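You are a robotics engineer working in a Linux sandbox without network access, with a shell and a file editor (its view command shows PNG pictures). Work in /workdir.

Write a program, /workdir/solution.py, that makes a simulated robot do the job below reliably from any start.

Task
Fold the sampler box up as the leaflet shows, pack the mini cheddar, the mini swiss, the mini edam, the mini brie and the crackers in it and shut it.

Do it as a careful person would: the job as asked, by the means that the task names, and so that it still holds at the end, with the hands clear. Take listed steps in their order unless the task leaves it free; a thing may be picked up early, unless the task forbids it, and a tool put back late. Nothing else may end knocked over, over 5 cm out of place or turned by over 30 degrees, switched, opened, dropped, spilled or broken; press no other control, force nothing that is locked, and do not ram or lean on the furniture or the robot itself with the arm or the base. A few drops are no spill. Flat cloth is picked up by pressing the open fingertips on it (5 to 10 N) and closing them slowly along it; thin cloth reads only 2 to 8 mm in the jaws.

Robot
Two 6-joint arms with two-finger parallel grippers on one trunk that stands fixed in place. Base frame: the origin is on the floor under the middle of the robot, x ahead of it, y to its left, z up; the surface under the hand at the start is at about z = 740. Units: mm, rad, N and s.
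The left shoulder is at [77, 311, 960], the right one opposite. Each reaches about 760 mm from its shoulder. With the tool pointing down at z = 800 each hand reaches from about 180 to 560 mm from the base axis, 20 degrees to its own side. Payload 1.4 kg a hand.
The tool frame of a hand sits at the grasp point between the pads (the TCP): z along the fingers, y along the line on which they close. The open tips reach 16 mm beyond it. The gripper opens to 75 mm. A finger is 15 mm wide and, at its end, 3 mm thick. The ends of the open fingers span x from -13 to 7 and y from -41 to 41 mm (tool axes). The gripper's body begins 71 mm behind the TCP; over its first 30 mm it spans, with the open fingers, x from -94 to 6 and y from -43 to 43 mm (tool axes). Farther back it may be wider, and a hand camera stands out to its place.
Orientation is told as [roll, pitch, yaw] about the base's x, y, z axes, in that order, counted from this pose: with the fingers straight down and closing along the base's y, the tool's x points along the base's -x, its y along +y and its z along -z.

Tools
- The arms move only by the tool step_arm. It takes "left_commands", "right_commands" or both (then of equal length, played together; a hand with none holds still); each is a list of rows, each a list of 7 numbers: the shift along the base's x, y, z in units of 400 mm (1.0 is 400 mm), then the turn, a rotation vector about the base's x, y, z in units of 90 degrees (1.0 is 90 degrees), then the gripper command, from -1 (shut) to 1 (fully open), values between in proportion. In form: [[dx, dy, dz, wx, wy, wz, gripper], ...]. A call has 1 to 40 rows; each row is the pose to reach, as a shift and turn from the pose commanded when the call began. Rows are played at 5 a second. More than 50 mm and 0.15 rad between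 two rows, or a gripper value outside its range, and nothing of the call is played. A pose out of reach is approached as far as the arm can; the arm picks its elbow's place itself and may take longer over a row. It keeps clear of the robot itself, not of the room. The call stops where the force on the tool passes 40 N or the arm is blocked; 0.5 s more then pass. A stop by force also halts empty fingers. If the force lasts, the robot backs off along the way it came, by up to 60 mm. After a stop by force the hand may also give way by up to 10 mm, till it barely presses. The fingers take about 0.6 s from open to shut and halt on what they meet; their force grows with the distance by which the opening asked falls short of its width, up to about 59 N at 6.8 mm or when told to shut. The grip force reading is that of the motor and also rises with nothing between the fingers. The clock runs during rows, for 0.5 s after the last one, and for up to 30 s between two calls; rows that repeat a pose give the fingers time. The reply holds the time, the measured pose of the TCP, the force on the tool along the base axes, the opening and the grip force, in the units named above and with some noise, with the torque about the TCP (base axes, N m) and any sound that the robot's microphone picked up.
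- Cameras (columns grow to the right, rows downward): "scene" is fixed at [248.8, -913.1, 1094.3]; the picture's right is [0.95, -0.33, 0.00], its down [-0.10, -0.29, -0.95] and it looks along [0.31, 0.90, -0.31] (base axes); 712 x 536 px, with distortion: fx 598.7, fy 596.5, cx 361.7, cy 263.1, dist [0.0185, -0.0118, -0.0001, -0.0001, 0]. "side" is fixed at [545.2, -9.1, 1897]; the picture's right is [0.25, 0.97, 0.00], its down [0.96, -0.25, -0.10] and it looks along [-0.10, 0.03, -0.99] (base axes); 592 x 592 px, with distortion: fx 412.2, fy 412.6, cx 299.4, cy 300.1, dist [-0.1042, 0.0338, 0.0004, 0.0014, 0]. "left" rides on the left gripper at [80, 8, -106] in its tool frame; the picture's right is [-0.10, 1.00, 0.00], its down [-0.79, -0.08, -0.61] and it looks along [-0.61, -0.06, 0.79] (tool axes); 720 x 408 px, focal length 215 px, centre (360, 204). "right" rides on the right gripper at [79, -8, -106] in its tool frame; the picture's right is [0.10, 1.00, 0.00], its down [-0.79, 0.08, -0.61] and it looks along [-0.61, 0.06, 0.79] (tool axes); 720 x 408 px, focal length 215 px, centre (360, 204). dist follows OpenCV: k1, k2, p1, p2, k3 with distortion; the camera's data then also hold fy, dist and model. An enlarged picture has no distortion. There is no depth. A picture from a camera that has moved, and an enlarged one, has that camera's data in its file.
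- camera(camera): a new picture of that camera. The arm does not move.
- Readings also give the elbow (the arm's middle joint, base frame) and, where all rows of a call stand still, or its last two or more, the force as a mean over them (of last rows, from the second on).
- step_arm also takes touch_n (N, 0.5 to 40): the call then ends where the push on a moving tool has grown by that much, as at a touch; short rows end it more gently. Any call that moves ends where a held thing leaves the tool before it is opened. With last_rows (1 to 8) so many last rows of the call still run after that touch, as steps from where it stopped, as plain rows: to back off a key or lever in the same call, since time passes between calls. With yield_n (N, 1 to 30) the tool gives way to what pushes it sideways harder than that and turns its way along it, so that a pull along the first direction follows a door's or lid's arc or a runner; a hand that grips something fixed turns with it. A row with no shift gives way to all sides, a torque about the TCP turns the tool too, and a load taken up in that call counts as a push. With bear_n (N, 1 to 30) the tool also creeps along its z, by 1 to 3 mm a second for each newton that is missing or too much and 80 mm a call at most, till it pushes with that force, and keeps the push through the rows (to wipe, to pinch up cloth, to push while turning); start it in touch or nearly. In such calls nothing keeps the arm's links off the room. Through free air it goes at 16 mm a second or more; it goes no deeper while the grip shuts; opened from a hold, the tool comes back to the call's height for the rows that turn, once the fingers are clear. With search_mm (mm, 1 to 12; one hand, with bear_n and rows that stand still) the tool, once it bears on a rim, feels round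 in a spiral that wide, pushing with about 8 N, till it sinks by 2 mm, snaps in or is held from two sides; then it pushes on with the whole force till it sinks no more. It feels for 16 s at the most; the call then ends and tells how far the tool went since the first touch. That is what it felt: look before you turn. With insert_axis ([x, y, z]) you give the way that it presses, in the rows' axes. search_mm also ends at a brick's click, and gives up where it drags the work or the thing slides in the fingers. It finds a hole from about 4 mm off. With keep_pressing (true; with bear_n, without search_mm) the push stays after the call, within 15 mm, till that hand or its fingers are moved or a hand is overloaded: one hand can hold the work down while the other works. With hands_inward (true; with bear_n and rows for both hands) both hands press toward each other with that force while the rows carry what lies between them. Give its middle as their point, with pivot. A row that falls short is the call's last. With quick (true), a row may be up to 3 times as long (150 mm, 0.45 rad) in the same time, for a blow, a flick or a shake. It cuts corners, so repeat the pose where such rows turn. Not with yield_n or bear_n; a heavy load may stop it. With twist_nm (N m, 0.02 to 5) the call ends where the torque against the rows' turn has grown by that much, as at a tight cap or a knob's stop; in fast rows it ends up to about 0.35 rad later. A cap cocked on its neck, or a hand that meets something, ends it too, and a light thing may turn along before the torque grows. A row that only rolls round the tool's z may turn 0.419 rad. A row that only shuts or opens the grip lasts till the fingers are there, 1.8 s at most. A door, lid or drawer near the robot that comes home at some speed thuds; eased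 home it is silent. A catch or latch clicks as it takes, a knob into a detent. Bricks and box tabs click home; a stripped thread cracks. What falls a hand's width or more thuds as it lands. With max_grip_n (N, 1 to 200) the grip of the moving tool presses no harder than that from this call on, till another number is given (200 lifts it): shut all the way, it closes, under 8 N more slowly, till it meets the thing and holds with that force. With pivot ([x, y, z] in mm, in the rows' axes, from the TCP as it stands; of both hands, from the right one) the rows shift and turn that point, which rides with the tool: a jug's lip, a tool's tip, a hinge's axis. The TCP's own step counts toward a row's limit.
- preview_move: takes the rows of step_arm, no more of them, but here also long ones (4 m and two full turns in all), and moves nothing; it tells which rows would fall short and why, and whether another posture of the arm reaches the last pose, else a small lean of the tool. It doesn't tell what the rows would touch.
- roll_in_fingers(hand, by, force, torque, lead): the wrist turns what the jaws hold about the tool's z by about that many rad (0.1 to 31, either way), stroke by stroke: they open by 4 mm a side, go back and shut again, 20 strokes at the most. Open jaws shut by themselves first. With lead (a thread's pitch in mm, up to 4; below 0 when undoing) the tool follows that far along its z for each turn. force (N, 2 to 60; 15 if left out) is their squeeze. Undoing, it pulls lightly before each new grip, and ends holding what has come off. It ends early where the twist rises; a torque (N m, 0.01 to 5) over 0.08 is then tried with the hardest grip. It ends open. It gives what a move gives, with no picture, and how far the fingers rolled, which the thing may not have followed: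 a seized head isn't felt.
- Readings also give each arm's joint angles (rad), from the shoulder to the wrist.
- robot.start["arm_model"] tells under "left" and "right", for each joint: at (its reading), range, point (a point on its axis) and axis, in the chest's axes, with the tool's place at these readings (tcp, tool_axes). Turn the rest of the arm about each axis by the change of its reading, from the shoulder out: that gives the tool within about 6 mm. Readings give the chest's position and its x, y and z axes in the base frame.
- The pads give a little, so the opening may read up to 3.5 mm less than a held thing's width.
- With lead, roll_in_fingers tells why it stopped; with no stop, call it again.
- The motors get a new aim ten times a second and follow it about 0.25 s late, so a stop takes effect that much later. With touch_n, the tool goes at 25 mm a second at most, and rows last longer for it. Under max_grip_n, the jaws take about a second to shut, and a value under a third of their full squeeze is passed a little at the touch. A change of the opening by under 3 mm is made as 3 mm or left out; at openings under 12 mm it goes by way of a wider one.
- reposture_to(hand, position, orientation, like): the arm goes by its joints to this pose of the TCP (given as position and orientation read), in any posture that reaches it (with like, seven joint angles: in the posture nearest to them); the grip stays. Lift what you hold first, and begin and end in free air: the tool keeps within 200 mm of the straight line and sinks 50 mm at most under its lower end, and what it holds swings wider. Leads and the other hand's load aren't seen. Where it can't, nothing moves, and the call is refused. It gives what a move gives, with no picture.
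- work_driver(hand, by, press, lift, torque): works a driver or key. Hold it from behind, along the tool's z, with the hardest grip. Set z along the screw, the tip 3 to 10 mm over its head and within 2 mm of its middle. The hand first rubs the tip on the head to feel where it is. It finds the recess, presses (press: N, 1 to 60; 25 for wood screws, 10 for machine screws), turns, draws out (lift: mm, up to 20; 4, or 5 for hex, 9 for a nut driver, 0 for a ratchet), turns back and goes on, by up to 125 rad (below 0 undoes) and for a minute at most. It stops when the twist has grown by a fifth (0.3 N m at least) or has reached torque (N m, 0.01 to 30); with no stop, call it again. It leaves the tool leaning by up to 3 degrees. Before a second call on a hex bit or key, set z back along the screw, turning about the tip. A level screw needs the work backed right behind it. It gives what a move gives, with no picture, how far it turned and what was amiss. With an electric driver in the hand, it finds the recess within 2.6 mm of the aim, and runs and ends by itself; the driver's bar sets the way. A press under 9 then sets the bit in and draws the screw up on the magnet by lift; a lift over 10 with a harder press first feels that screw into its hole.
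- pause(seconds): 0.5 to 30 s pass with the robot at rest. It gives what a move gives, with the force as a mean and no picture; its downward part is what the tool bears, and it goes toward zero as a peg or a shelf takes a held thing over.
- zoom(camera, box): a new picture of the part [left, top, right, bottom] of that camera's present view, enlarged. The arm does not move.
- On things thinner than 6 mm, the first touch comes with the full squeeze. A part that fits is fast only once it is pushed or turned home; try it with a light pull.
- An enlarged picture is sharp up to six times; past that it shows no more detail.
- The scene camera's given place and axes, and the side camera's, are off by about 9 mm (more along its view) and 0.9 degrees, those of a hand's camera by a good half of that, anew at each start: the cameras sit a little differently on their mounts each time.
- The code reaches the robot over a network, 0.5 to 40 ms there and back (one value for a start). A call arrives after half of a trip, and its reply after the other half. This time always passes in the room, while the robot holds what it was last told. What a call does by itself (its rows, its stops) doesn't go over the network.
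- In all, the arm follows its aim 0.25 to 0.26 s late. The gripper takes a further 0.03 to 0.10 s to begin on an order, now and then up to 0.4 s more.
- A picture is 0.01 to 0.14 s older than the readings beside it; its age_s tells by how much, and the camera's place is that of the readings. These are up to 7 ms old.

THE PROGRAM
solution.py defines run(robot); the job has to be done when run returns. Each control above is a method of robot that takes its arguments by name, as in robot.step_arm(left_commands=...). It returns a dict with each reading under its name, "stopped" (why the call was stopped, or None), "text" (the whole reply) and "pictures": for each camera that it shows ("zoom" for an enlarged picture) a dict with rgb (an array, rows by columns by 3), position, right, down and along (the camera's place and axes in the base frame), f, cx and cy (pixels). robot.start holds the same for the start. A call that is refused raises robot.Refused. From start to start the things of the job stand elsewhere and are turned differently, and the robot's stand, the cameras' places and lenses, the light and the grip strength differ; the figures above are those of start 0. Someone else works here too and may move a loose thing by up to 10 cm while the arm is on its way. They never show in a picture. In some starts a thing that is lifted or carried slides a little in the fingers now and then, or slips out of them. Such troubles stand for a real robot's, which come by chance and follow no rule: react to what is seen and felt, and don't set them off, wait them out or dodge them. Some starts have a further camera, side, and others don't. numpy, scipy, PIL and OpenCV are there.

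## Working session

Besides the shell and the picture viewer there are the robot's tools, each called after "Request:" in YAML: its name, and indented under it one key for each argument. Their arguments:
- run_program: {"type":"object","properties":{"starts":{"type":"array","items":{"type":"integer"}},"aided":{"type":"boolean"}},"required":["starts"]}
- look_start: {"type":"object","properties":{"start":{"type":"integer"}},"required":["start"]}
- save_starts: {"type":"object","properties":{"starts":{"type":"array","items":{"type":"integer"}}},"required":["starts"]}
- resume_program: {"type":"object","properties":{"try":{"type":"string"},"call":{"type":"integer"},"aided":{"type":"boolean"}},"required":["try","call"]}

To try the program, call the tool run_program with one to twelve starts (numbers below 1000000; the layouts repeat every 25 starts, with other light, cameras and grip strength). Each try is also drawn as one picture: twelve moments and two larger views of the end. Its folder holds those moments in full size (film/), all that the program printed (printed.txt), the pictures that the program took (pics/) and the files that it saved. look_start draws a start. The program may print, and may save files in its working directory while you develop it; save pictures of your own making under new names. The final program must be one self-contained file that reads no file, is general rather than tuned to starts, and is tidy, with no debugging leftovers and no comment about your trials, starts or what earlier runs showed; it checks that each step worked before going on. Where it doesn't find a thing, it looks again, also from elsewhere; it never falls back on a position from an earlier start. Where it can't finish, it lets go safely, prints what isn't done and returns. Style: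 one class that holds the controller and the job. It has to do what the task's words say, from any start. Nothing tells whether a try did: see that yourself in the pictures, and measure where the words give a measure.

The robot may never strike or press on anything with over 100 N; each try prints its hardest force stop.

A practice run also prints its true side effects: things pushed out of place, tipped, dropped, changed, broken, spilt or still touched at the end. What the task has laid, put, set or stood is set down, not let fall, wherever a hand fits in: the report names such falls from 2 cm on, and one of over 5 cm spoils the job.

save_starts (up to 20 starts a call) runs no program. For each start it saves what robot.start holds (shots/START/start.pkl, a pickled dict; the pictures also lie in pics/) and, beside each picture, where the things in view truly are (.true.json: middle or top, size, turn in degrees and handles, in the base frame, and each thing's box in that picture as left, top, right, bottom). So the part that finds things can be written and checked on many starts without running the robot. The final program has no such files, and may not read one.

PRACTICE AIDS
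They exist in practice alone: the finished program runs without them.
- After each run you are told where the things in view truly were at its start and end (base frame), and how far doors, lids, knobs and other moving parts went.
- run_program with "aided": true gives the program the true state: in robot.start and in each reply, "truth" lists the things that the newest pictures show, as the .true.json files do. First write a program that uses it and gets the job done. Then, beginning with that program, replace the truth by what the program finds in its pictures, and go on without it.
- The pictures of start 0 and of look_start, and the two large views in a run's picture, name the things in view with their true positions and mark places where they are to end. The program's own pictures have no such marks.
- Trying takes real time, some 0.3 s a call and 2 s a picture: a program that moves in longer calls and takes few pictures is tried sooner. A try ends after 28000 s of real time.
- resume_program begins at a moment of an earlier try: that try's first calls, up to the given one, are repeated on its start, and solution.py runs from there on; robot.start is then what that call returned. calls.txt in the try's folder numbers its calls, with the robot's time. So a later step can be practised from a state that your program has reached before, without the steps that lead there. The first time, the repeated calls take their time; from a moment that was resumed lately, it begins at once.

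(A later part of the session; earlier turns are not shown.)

```bash
cd /workdir; ls; wc -l src/*.py dev/*.py
```

```text
dev
pics
runs
shots
solution.py
src
start0
   419 src/geometry.py
   429 src/job.py
   155 src/planner.py
   198 src/rig.py
   116 src/sight.py
   414 src/strokes.py
   337 src/vision.py
    20 dev/band.py
   601 dev/core.py
     9 dev/crop.py
    15 dev/d2.py
     8 dev/d3.py
    30 dev/data.py
    31 dev/dry.py
    36 dev/errmodel.py
    22 dev/errmodel2.py
   106 dev/exp.py
    28 dev/f2.py
    19 dev/f3.py
     6 dev/f4.py
    35 dev/feas.py
    14 dev/geo.py
    54 dev/handfit.py
    26 dev/ident.py
    29 dev/jc.py
   514 dev/job.py
   143 dev/lab.py
    27 dev/lay.py
    92 dev/lib.py
    52 dev/model.py
    17 dev/montage.py
    10 dev/mv.py
    16 dev/ov.py
   115 dev/pack.py
    20 dev/park.py
     3 dev/pic.py
   236 dev/plan.py
    21 dev/rect.py
     5 dev/t1.py
    14 dev/t2.py
     7 dev/t3.py
    11 dev/t4.py
    31 dev/t5.py
    15 dev/t6.py
     9 dev/t7.py
     8 dev/t8.py
    10 dev/t_cal.py
    15 dev/t_core.py
    10 dev/t_edge.py
     8 dev/t_g4.py
    30 dev/t_guard.py
    30 dev/t_guard2.py
    24 dev/t_guard3.py
     9 dev/t_plan.py
    16 dev/t_tips.py
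     6 dev/tb.py
    14 dev/tips.py
    25 dev/tk.py
     9 dev/tl.py
    12 dev/truths.py
   164 dev/vision.py
    27 dev/why.py
  4932 total
```

```bash
cd /workdir; cat src/geometry.py src/rig.py
```

```text
import re
from contextlib import suppress
from copy import copy
from functools import partial
from itertools import islice, product
from types import SimpleNamespace

import cv2
import numpy as np
from scipy.optimize import least_squares
from scipy.spatial.transform import Rotation

HANDS = ("left", "right")
OTHER = {"left": "right", "right": "left"}
TABLE = 740.0
AHEAD, ACROSS, UP = np.eye(3)
LEVEL = np.array([1.0, 1.0, 0.0])
rad = np.radians


class Setback(Exception):
    """A step did not go as planned."""


class Stuck(Exception):
    """The job cannot be finished."""


# ------------------------------------------------------------------ vectors
# Where a batch is worked on at once, a number becomes a column (n, 1) and a vector an array (n, 3).


def vec(*parts):
    return np.concatenate(np.broadcast_arrays(*map(np.atleast_1d, parts)), -1).astype(float)


def dot(a, b):
    return np.sum(a * b, -1, keepdims=True)


def norm(v):
    return np.linalg.norm(v, axis=-1)


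def unit(v):
    return v / np.maximum(norm(v), 1e-12)[..., None]


def sin(degrees):
    return np.sin(rad(degrees))


def cos(degrees):
    return np.cos(rad(degrees))


def wrapped(angle):
    return (angle + np.pi) % (2 * np.pi) - np.pi


def ramp(value, low, high):
    return np.clip((value - low) / (high - low), 0, 1)


def turn(v):
    return Rotation.from_rotvec(np.reshape(v, (-1, 3))).as_matrix().reshape(*np.shape(v), 3)


def turn_of(R):
    return Rotation.from_matrix(R).as_rotvec()


def running_turns(R):
    """Rotation vectors of a smooth sequence of rotations, without a jump at half a turn."""
    turns = turn_of(R)
    for i in range(1, len(turns)):
        if norm(turns[i] - turns[i - 1]) > np.pi:
            turns[i] -= 2 * np.pi * unit(turns[i])
    return turns


def apply(R, v):
    return (R @ np.asarray(v, float)[..., None])[..., 0]


def nearest_rotation(M):
    u, _, vt = np.linalg.svd(M)
    return u @ vt


def angle_about(axis, a, b):
    return np.arctan2(dot(axis, np.cross(a, b)), dot(a, b) - dot(a, axis) * dot(b, axis))


def changed(thing, **fields):
    return SimpleNamespace(**{**vars(thing), **fields})


# ------------------------------------------------------------------ the box and the goods
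# A place is (x, y, yaw) on the table. In the box's own frame, x runs across it and y toward the lid.

CARD = 3.0
ITEM_HEIGHT = 22.0
LEAFLET = SimpleNamespace(width=427.0, length=275.0, slope=53.0)


def mirrored(outline, sx, sy=1):
    points = [(sx * x, sy * y) for x, y in outline]
    return points if sx * sy > 0 else points[::-1]


def symmetric(half):
    return half + mirrored(half, -1)


def blank_panels():
    """The panels of the flat blank, each with its parent, a point and the axis of its crease, and its outline."""
    side = [(96.5, -98.2), (149.8, -98.2), (149.8, 98.2), (96.5, 98.2)]
    ear = [(99.7, 98.2), (147.7, 98.2), (147.7, 138.6), (137.5, 158.2), (99.7, 158.2)]
    wing = [(91.8, 161.2), (100.5, 162.8), (109.5, 168.3), (118.8, 178.5), (127.5, 191.5),
            (136.8, 210), (136.8, 322.5), (91.8, 341.2)]
    inner = [(35.3, -212.6), (39, -215.7), (68, -215.7), (71.7, -212.6), (90.5, -212.6), (93.7, -161.3)]
    panels = {
        "base": (None, (0, 0), (0, 0), symmetric([(96.5, -101.6), (96.5, 101.5)])),
        "front": ("base", (0, -101.6), (-1, 0), symmetric([(98, -154.7), (98, -101.6)])),
        "top": ("front", (0, -154.7), (-1, 0), symmetric([(93.7, -161.3), (94, -154.7)])),
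        "inner": ("top", (0, -161.3), (-1, 0), symmetric(inner)),
        "back": ("base", (0, 101.5), (1, 0), symmetric([(96.5, 101.5), (96.5, 154.4)])),
        "lid": ("back", (0, 154.4), (1, 0), symmetric([(92.5, 154.4), (92.5, 347.5)])),
        "flap": ("lid", (0, 347.5), (1, 0), symmetric([(87.3, 347.5), (75.2, 392)])),
    }
    for s, tag in ((1, "+"), (-1, "-")):
        panels["side" + tag] = ("base", (96.5 * s, 0), (0, -s), mirrored(side, s))
        panels["front ear" + tag] = ("side" + tag, (0, -98.2), (-1, 0), mirrored(ear, s, -1))
        panels["back ear" + tag] = ("side" + tag, (0, 98.2), (1, 0), mirrored(ear, s))
        panels["wing" + tag] = ("lid", (91.8 * s, 0), (0, -s), mirrored(wing, s))
    return {name: SimpleNamespace(parent=parent, point=vec(*point, 0), axis=vec(*axis, 0), out=np.cross(UP, vec(*axis, 0)),
                                  outline=np.array(outline, np.float32))
            for name, (parent, point, axis, outline) in panels.items()}


def cuboid(length, width):
    return SimpleNamespace(outline=np.array(symmetric([(length / 2, -width / 2), (length / 2, width / 2)])),
                           grip=0.0, width=width, turns=(0, 180))


def wedge(width):
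    half = [(-37, -6.5), (29, -width / 2), (37, -13.5)]
    return SimpleNamespace(outline=np.array(half + mirrored(half, 1, -1)), grip=8.0, width=0.85 * width, turns=(0,))


PANELS = blank_panels()
CREASES = list(PANELS)[1:]
SIDES, WINGS = ("side+", "side-"), ("wing+", "wing-")
EARS = ("front ear+", "front ear-", "back ear+", "back ear-")
ROLLED = ("front", "top", "inner")
ITEMS = {"crackers": cuboid(75, 42), "edam": wedge(46), "swiss": wedge(46), "brie": wedge(48), "cheddar": cuboid(66, 40)}


def frame_at(place):
    place = np.asarray(place, float)
    return turn(UP * place[..., 2:3]), place * LEVEL + TABLE * UP


def panel_frames(place, angles):
    """Axes and origin of each panel's mid-plane for crease angles in degrees."""
    axes, origin = frame_at(place)
    frames = {"base": (axes, origin + UP * CARD / 2)}
    for name in CREASES:
        panel = PANELS[name]
        R, t = frames[panel.parent]
        axes = R @ turn(panel.axis * rad(angles[name]))
        frames[name] = (axes, t + (R - axes) @ panel.point)
    return frames


def subtree(name):
    return [name] + [n for child in CREASES if PANELS[child].parent == name for n in subtree(child)]


def rest_angle(folded):
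    """The angle to which a crease springs back."""
    return max(0.0, 0.59 * (folded - 10))


# A block is a cuboid: (axes, middle, half sizes).


def panel_block(name, frame):
    low, high = PANELS[name].outline.min(0), PANELS[name].outline.max(0)
    return frame[0], frame[1] + frame[0] @ np.r_[(low + high) / 2, 0], np.r_[(high - low) / 2, CARD / 2]


def item_blocks(name, place, margin=1.0):
    (axes, origin), outline = frame_at(place), ITEMS[name].outline
    cuts = np.linspace(outline[:, 0].min(), outline[:, 0].max(), 2 if len(outline) == 4 else 6)
    edge = np.array(sorted(map(tuple, outline[outline[:, 1] > 0])))
    return [(axes, origin + axes[:, 0] * (a + b) / 2 + UP * ITEM_HEIGHT / 2,
             np.r_[(b - a) / 2, np.interp([a, (a + b) / 2, b], *edge.T).max(), ITEM_HEIGHT / 2] + margin)
            for a, b in zip(cuts, cuts[1:])]


def leaflet_block(place):
    axes, foot = frame_at(place)
    axes = axes @ turn(-ACROSS * rad(LEAFLET.slope))
    return axes, foot + axes @ [LEAFLET.length / 2, 0, -28], vec(LEAFLET.length / 2, LEAFLET.width / 2, 28) + 4


def block_room(block, centres, radii=0.0):
    """Free room between each ball and a block."""
    axes, middle, half = block
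    x, y, z = np.moveaxis(np.abs((centres - middle[..., None, :]) @ axes) - half, -1, 0)
    outside = np.sqrt(np.maximum(x, 0) ** 2 + np.maximum(y, 0) ** 2 + np.maximum(z, 0) ** 2)
    return outside + np.minimum(np.maximum(np.maximum(x, y), z), 0) - radii


# ------------------------------------------------------------------ the arms

DOWN = np.diag([-1.0, 1.0, -1.0])
JOINTS = [0, 1, 3, 4, 5, 6]
TIP = 15.0

# The joints' servos: gain (N m / rad), dead band of friction and its growth with load, flex and play.
GAIN = np.array([80.0, 80.0, 80.0, 10.0, 10.0, 10.0])
BAND = rad([0.38, 0.52, 0.95, 0.78, 0.72, 0.80])
BAND_PER_NM = rad([0.0, 0.10, 0.0, 0.4, 0.6, 0.0])
FLEX_PER_NM = rad([0.06, 0.05, 0.07, 0.6, 0.5, 0.5])
PLAY = rad([0.18, 0.07, 0.03, 0.08, 0.12, 0.11])
HURRY = np.array([0, 0, 0, 0.6, 0.6, 0.6])
STAND_LEAN = rad(-0.8)


def arm_from(model, chest):
    points, axes = np.array(model["point"])[JOINTS] + chest, unit(np.array(model["axis"])[JOINTS])
    return SimpleNamespace(at=np.array(model["at"])[JOINTS], range=np.array(model["range"])[JOINTS], points=points, axes=axes,
                           tcp=np.array(model["tcp"]) + chest, tool=nearest_rotation(np.array(model["tool_axes"]).T),
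                           wrist=points[4] + axes[4] * ((points[5] - points[4]) @ axes[4]),
                           offset=np.zeros(6), stand=(np.eye(3), np.zeros(3)))


def forward(arm, q):
    """Tool place and axes, joint points and joint axes for joint angles of shape (..., 6)."""
    steps = turn((q - arm.at)[..., None] * arm.axes)
    R, t = np.broadcast_to(arm.stand[0], q.shape[:-1] + (3, 3)), arm.stand[1]
    points, axes = [], []
    for i in range(6):
        points.append(R @ arm.points[i] + t)
        axes.append(R @ arm.axes[i])
        R = R @ steps[..., i, :, :]
        t = points[-1] - R @ arm.points[i]
    return R @ arm.tcp + t, R @ arm.tool, np.stack(points, -2), np.stack(axes, -2)


def inverse(arm, p, R):
    """Elbow-up joint angles for poses of the tool, and how far (rad) each stays inside the arm's limits."""
    p, R = (p - arm.stand[1]) @ arm.stand[0], arm.stand[0].T @ R
    normal, foot = arm.axes[1], arm.points[0]
    radial = np.cross(normal, UP)
    wrist = p + R @ (arm.tool.T @ (arm.wrist - arm.tcp))
    swing = angle_about(UP, radial, wrist - foot)
    back = turn(-swing * UP)
    wrist, rest = apply(back, wrist - foot) + foot, back @ R @ arm.tool.T
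    tilt_axis = unit(np.cross(normal, rest @ arm.axes[5])) * np.sign(np.cross(normal, arm.axes[5]) @ arm.axes[4])
    pitch = angle_about(normal, arm.axes[4], tilt_axis)
    rest = turn(-pitch * normal) @ rest
    tilt = angle_about(arm.axes[4], arm.axes[5], rest @ arm.axes[5])
    rest = turn(-tilt * arm.axes[4]) @ rest
    roll = angle_about(arm.axes[5], arm.tool[:, 0], rest @ arm.tool[:, 0])

    def flat(v):
        return dot(v, radial) - 1j * dot(v, UP)

    upper, fore = flat(arm.points[2] - arm.points[1]), flat(arm.points[3] - arm.points[2])
    goal = flat(wrist - arm.points[1]) - flat(arm.wrist - arm.points[3]) * np.exp(1j * pitch)
    cosine = (abs(goal) ** 2 - abs(upper) ** 2 - abs(fore) ** 2) / (2 * abs(upper) * abs(fore))
    bend = np.arccos(np.clip(cosine, -1, 1))
    elbow = bend - np.angle(fore / upper)
    shoulder = np.angle(goal / (upper + fore * np.exp(1j * elbow)))
    middle = arm.range.mean(1)
    q = middle + wrapped(arm.at + vec(swing * arm.axes[0][2], shoulder, elbow, pitch - shoulder - elbow, tilt, roll) - middle)
    return q, np.minimum(joint_room(arm, q), np.where(cosine < 1, bend - 0.2, 0.8 - cosine)[..., 0])


def joint_room(arm, q):
    return np.minimum(q - arm.range[:, 0], arm.range[:, 1] - q).min(-1)


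def gravity_torque(arm, q):
    p, R, points, axes = forward(arm, q)
    masses = ((1, (points[..., 1, :] + points[..., 2, :]) / 2, 1.47), (2, (points[..., 2, :] + points[..., 3, :]) / 2, 0.98),
              (3, (points[..., 3, :] + points[..., 4, :]) / 2, 0.47), (4, points[..., 5, :], 0.40),
              (5, p + R @ vec(-35, 0, -90), 0.70))
    lever = np.cross(UP, axes)
    return sum(-9.81e-3 * kg * np.sum(lever * (centre[..., None, :] - points), -1) * (np.arange(6) <= link)
               for link, centre, kg in masses)


def push_offsets(arm, q, pushes):
    """How far the joint commands must lead for the tool to give a force (N) and a torque about the TCP (N mm)."""
    p, _, points, axes = forward(arm, q)
    torques = np.cross(p[..., None, :] - points, pushes[..., None, :3]) + pushes[..., None, 3:]
    return np.sum(axes * torques, -1) / 1000 * (1 / GAIN + FLEX_PER_NM)


def finger_balls(side):
    """Balls (x, y, z, radius, side) in the tool's frame that fill a shut finger."""
    balls = []
    for z in (14, 8, 1, -8, -19, -32, -52):
        r, heel = 1.5 + 0.15 * (15 - z), np.interp(z, [-44, -35, -20, 0, 16], [-95, -62, -40, -20, -7])
        balls += [(x, side * r, z, r, side) for x in np.linspace(heel + r, 7 - r, int((7 - heel) / max(2 * r, 8)) + 1)]
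    return balls


HAND_BALLS = np.array(finger_balls(1) + finger_balls(-1) + [(x, y, -78, 22, 0) for x in (-75, -45, -15) for y in (-22, 22)]
                      + [(-45, 0, z, 32, 0) for z in (-110, -145, -180)]
                      + [(15, 0, -122, 12, 0), (45, 0, -122, 12, 0), (87, 0, -117, 22, 0)])
IS_TIP = HAND_BALLS[:, 2] > 0
GUARD_BALLS = np.array([(-45, 0, -166, 35), (-45, 0, -125, 35), (80, 0, -110, 18)]
                       + [(x, y, -80, 30) for x in (-70, -18) for y in (-20, 20)]
                       + [(-5, y, z, 22) for y in (-20, 20) for z in (0, -40)], float)
CHEST = (np.eye(3), vec(-13, 0, 847.5), vec(187, 430, 47.5))


def hand_balls(p, R, gap):
    """Centres (..., n, 3) and radii of balls that fill the hand."""
    local = HAND_BALLS[:, :3] + (gap * HAND_BALLS[:, 4] / 2)[..., None] * ACROSS
    return p[..., None, :] + local @ np.swapaxes(R, -1, -2), HAND_BALLS[:, 3]


def arm_balls(arm, q):
    """Balls that cover the arm and half the room that it keeps from the other one."""
    p, R, points, axes = forward(arm, q)
    normal, wrist = axes[..., 1, :], points[..., 4, :]
    shoulder, elbow, fore = (points[..., i, :] - normal * dot(points[..., i, :] - wrist, normal) for i in (1, 2, 3))
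    crook = elbow + 30 * np.cross(unit(fore - elbow), normal)
    links = ([(shoulder + u * (elbow - shoulder), 56) for u in (0.5, 0.7, 0.85)] + [(elbow, 68), (fore, 54), (wrist, 48)]
             + [(crook + u * (fore - crook), 45) for u in np.arange(0.15, 0.95, 0.15)] + [((fore + wrist) / 2, 48)])
    hand = p[..., None, :] + GUARD_BALLS[:, :3] @ np.swapaxes(R, -1, -2)
    return np.concatenate([np.stack([c for c, _ in links], -2), hand], -2), np.r_[[r for _, r in links], GUARD_BALLS[:, 3]]


def apart(first, second):
    """Free room between two sets of balls."""
    (a, a_radii), (b, b_radii) = first, second
    squares = dot(a, a) + np.swapaxes(dot(b, b), -1, -2) - 2 * a @ np.swapaxes(b, -1, -2)
    return (np.sqrt(np.maximum(squares, 0)) - (a_radii[:, None] + b_radii)).min((-1, -2))


def chest_room(balls):
    return block_room(CHEST, *balls)[..., 3:].min(-1)


# ------------------------------------------------------------------ strokes
# A stroke is a list of keys. A key's angles are those that the box's creases have when the hand is there.


def key(tip, R, gap, push=0.0, step=6.0, touch=(0, 0), angles=None, couple=0.0, opening=None):
    """A pose on a stroke: the spot touch (tool x, finger -1, 0 or 1) of the fingertips is at tip and pushes."""
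    offset, push = vec(touch[0], touch[1] * gap / 2, TIP), push * np.ones(3)
    wrench = np.concatenate(np.broadcast_arrays(push, np.cross(apply(R, offset), push) + couple), -1)
    return SimpleNamespace(tip=tip, R=R, offset=offset, push=wrench, gap=gap, opening=gap if opening is None else opening,
                           step=step, angles=angles or {})


def key_row(k, i):
    """One key, or several, out of a batch."""
    def row(value):
        return value if np.ndim(value) < 2 else value[i, 0] if np.ndim(i) == 0 and value.shape[1] == 1 else value[i]

    fields = {name: row(value) for name, value in vars(k).items() if name not in ("R", "angles")}
    return SimpleNamespace(**fields, R=k.R[i] if k.R.ndim > 2 else k.R, angles={name: row(a) for name, a in k.angles.items()})


def raised(k, height, shift=0.0, step=18.0):
    return changed(k, tip=k.tip + height * UP + shift, step=step)


def pushing(k, share):
    return changed(k, push=share * k.push)


def hand_axes(closing, lean=0.0, pitch=0.0, flip=1, skew=0.0):
    """Tool axes with the finger flip on the side closing, the hand leaning to that side and pitched to its camera."""
    closing = apply(turn(UP * rad(skew)), unit(closing * LEVEL))
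    along = np.cross(UP, closing)
    upright = np.stack(np.broadcast_arrays(flip * along, flip * closing, -UP), -1)
    return turn(along * rad(lean)) @ upright @ turn(-ACROSS * rad(pitch))


def low_corner(pitch):
    """The tool x of the fingertips' lowest spot."""
    return np.interp(pitch, [-4, 4], [-5, 5.5])


def spread(values, weight=0.0, best=0.0):
    """Choices with their costs."""
    return {v: weight * abs(v - best) for v in values}


def merit(margin):
    return 4 * np.minimum(margin, 1) + 0.5 * np.clip(margin - 1, 0, 1.5)


def plan_of(strokes=(), margin=-np.inf, cost=0.0):
    """Strokes that go together; a margin of 1 is enough."""
    return SimpleNamespace(strokes=strokes, margin=margin, score=merit(margin) - cost)


def best_plan(plans):
    return max(plans, key=lambda plan: plan.score, default=plan_of())


def best_alone(strokes):
    return best_plan(plan_of([s], s.margin, s.cost) for s in strokes)


def step(label, home, plan, action):
    """A step of the job: home is where the box best lies for it, and plan gives the strokes for action."""
    return SimpleNamespace(label=label, home=home, plan=plan, action=action)
from vision import *


class Rig:
    def __init__(self, robot):
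        self.robot, self.reply = robot, robot.start
        chest, models = np.array(robot.start["chest position"]), robot.start["arm_model"]
        self.nominal, self.arms = ({h: arm_from(models[h], chest) for h in HANDS} for _ in range(2))
        self.command = {h: self.read_joints(h) for h in HANDS}
        self.opening = {h: self.gap(h) for h in HANDS}
        self.pushes, self.trim, self.leads = ({h: np.zeros(6) for h in HANDS} for _ in range(3))
        self.bands = dict.fromkeys(HANDS, BAND)
        self.cameras, self.mounts = robot.start["pictures"], {}
        for name, picture in self.cameras.items():
            R, t = camera_of(picture)
            p, tool = self.read_pose(name) if name in HANDS else (np.zeros(3), np.eye(3))
            self.mounts[name] = (tool.T @ R, tool.T @ (t - p))
        self.fixed = [name for name in self.cameras if name not in HANDS]
        self.place, self.angles = None, dict.fromkeys(CREASES, 0.0)
        self.table, self.furniture, self.items = None, [], {}
        self.carrying, self.working, self.clicked = None, HANDS[0], False
        self.tries, self.whim, self.chance = {}, 0.0, np.random.default_rng(0)

    # ---- readings

    def read_pose(self, h):
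        return np.array(self.reply[h + "_position"]), Rotation.from_euler("xyz", self.reply[h + "_orientation"]).as_matrix() @ DOWN

    def read_joints(self, h):
        """The read joint angles, refined by the read tool pose."""
        (p, R), q = self.read_pose(h), np.array(self.reply[h + "_joint angles"])[JOINTS]
        here, axes_here, points, axes = forward(self.nominal[h], q)
        J = np.vstack([np.cross(axes, here - points).T, 130 * axes.T])
        return q + np.linalg.solve(J.T @ J + 150 ** 2 * np.eye(6), J.T @ np.r_[p - here, 130 * turn_of(R @ axes_here.T)])

    def joints(self, h):
        """The true joint angles: the read ones with their offsets, flex and play."""
        q = self.read_joints(h)
        lag = self.command[h] - q
        load = GAIN * (lag - np.clip(lag, -1.5 * BAND, 1.5 * BAND))
        return q + self.arms[h].offset + FLEX_PER_NM * (gravity_torque(self.arms[h], q) - load) - PLAY * np.tanh(2 * lag / BAND)

    def pose(self, h):
        return forward(self.arms[h], self.joints(h))[:2]

    def gap(self, h):
        return self.reply[h + "_finger_gap"]

    def miss(self, h, k):
        p, R = self.pose(h)
        return p + R @ k.offset - k.tip

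    def camera_pose(self, name):
        (p, tool), (R, t) = self.pose(name) if name in HANDS else (np.zeros(3), np.eye(3)), self.mounts[name]
        return tool @ R, p + tool @ t

    def look(self, name, points=None, margin=12):
        """A picture and its camera's pose; with points, an enlarged one that frames them."""
        pose = self.camera_pose(name)
        if points is None:
            return self.call("camera", camera=name)["pictures"][name], pose
        size = np.array(self.cameras[name]["rgb"].shape[1::-1], float)
        uv = project(self.cameras[name], pose, np.asarray(points))
        low, high = np.clip(uv.min(0) - margin, 0, size), np.clip(uv.max(0) + margin, 0, size)
        half = size * np.clip(((high - low) / size).max(), 1 / 6, 1) / 2
        centre = np.clip((low + high) / 2, half, size - half)
        return self.call("zoom", camera=name, box=[int(v) for v in np.r_[centre - half, centre + half]])["pictures"]["zoom"], pose

    # ---- control

    def call(self, name, **arguments):
        try:
            reply = getattr(self.robot, name)(**arguments)
        except self.robot.Refused as refusal:
            raise Setback(str(refusal)) from refusal
        if "left_position" in reply:
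            self.reply = reply
        self.clicked |= bool(re.search("heard.*click", reply["text"]))
        return reply

    def commands_for(self, h, path, pushes=None):
        """Joint commands that lead the true joints along path against friction and give the pushes."""
        arm, here = self.arms[h], self.joints(h)
        weight = gravity_torque(arm, path)
        leads = []
        for q in path:
            moving = np.abs(q - here) > rad(0.08)
            self.leads[h] = np.where(moving, np.sign(q - here), 0.7 * self.leads[h])
            here = np.where(moving, q, here)
            leads.append(self.leads[h])
        commands = (path - arm.offset - FLEX_PER_NM * weight + self.trim[h]
                    + np.array(leads) * (self.bands[h] + BAND_PER_NM * np.abs(weight) + PLAY)
                    + (0 if pushes is None else push_offsets(arm, path, pushes)))
        commands[:-1] += HURRY * np.diff(path, axis=0)
        return np.clip(commands, arm.range[:, 0] + 0.01, arm.range[:, 1] - 0.01)

    def learn(self, h, before, most=7.0, unloaded=False):
        """Take from the last move what the joints need beyond their friction, up to a force of most (N)."""
        arm, q = self.arms[h], self.read_joints(h)
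        band = self.bands[h] + BAND_PER_NM * np.abs(gravity_torque(arm, q))
        stretch = 1 + GAIN * FLEX_PER_NM
        drive = self.command[h] - q - (push_offsets(arm, q, self.pushes[h]) + self.trim[h]) / stretch
        way = np.sign(self.leads[h]) * ((q - before) * self.leads[h] > rad(0.15))
        surplus = np.where(way != 0, drive - way * band, drive - np.clip(drive, -band, band))
        if unloaded:
            self.bands[h] = np.clip(self.bands[h] + 0.15 * way * surplus, 0.5 * BAND, 2 * BAND)
        p, _, points, axes = forward(arm, q)
        limit = most * norm(np.cross(axes, p - points)) / 1000 / GAIN + rad(0.5)
        self.trim[h] = np.clip(self.trim[h] + 0.75 * stretch * surplus, -limit, limit)

    def play(self, plans, hold=0, **options):
        """Play {hand: (joint commands, openings)} in step, with hold more rows at the end."""
        count = max(len(q) for q, _ in plans.values())
        todo = {h: np.c_[q, np.broadcast_to(gaps, len(q))][np.minimum(np.arange(count + hold), len(q) - 1)]
                for h, (q, gaps) in plans.items()}
        for _ in range(30):
            todo, arguments = self.split_rows(todo), {}
            for h, rows in todo.items():
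                (p0, R0), (p, R) = (forward(self.nominal[h], q)[:2] for q in (self.command[h], rows[:40, :6]))
                arguments[h + "_commands"] = np.c_[(p - p0) / 400, running_turns(R @ R0.T) / (np.pi / 2),
                                                   np.clip(rows[:40, 6] / 37.5 - 1, -1, 1)].tolist()
            if "short" in self.call("preview_move", **arguments)["text"]:
                raise Setback("the arm has no room for its move")
            stopped, played = self.call("step_arm", **arguments, **options)["stopped"], len(p)
            if stopped:
                played = min(int(re.search(r"row (\d+)|$", stopped).group(1) or played), played) - 1
            for h, rows in todo.items():
                self.command[h], self.opening[h] = rows[max(played - 1, 0), :6], rows[max(played - 1, 0), 6]
                todo[h] = rows[played:]
            if stopped:
                # A stop cancels the lead of both hands. Card that slips from the fingers is no reason to give up.
                wanted, self.command = self.command, {h: self.read_joints(h) for h in HANDS}
                if self.carrying or "left the tool" not in stopped:
                    self.pushes, self.trim = ({h: np.zeros(6) for h in HANDS} for _ in range(2))
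                    raise Setback(stopped)
                for h in set(HANDS) - set(todo):
                    self.play({h: (wanted[h][None], self.opening[h])}, 1)
            if not any(map(len, todo.values())):
                return
        raise Setback("the arm keeps stopping")

    def split_rows(self, todo):
        table = {h: np.vstack([np.r_[self.command[h], self.opening[h]], rows]) for h, rows in todo.items()}
        parts = 1
        for h, rows in table.items():
            p, R = forward(self.arms[h], rows[:, :6])[:2]
            turns = norm(turn_of(R[1:] @ R[:-1].transpose(0, 2, 1)))
            parts = np.maximum(parts, np.ceil(np.maximum(norm(np.diff(p, axis=0)) / 45, turns / 0.14)))
        times = np.concatenate([i + np.arange(1, n + 1) / n for i, n in enumerate(parts)])
        return {h: np.array([np.interp(times, np.arange(len(rows)), c) for c in rows.T]).T for h, rows in table.items()}

    def joint_line(self, h, start, goal):
        p, R = forward(self.arms[h], np.linspace(start, goal, 9))[:2]
        span = max(norm(np.diff(p, axis=0)).max() / 32, norm(turn_of(R[1:] @ R[:-1].transpose(0, 2, 1))).max() / 0.125)
        return np.linspace(start, goal, int(8 * span) + 2)[1:]

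    def path_for(self, h, keys):
        """Joint angles, pushes and openings that lead from the present pose through the keys."""
        (p, R), gap, push = self.pose(h), self.opening[h], self.pushes[h]
        rows = []
        for k in keys:
            start, spin = p + R @ k.offset, turn_of(k.R @ R.T)
            count = int(max(1, norm(k.tip - start) / k.step, norm(spin) / 0.1, norm((k.push - push)[:3]) / 7) + 0.7)
            for u in np.arange(1, count + 1) / count:
                axes = turn(spin * u) @ R
                rows.append((start + (k.tip - start) * u - axes @ k.offset, axes, gap + (k.opening - gap) * u, push + (k.push - push) * u))
            p, R, gap, push = k.tip - k.R @ k.offset, k.R, k.opening, k.push
        p, R, gaps, pushes = map(np.array, zip(*rows))
        return inverse(self.arms[h], p, R)[0], pushes, gaps

    def follow(self, strokes, hold=0, every=0, unloaded=False, most=7.0, patience=0, **options):
        """Lead hands through their keys; with every, correct the lead after each so many rows and wait for a late hand."""
        paths = {h: self.path_for(h, keys) for h, keys in strokes.items()}
        count = max(len(path[0]) for path in paths.values())
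        for rows in np.array_split(np.arange(count), -(-count // every) if every else 1):
            for _ in range(1 + patience):
                plans, aims, before = {}, {}, {h: self.read_joints(h) for h in paths}
                for h, path in paths.items():
                    q, pushes, gaps = (part[np.minimum(rows, len(part) - 1)] for part in path)
                    plans[h], self.pushes[h] = (self.commands_for(h, q, pushes), gaps), pushes[-1]
                    aims[h] = forward(self.arms[h], q[-1])[0]
                self.play(plans, hold * (rows[-1] == count - 1), **options)
                for h in paths if every else ():
                    self.learn(h, before[h], most, unloaded)
                misses = np.array([self.pose(h)[0] - aims[h] for h in paths])
                # A hand that is held up would strike the table when it comes free.
                if norm(misses).max() < 4.5 or misses[:, 2].max() > 12:
                    break
                rows = rows[-1:]
            if patience and (norm(misses).max() > 20 or misses[:, 2].max() > 12):
                raise Setback("the hand is held off its way")

    def settle(self, h, k, tolerance=1.0, tries=4, unloaded=True, most=7.0):
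        """Take out what friction has left of the way to a key."""
        for _ in range(tries):
            if norm(self.miss(h, k)) < tolerance:
                break
            self.follow({h: [k]}, 1, 8, unloaded, most)
```

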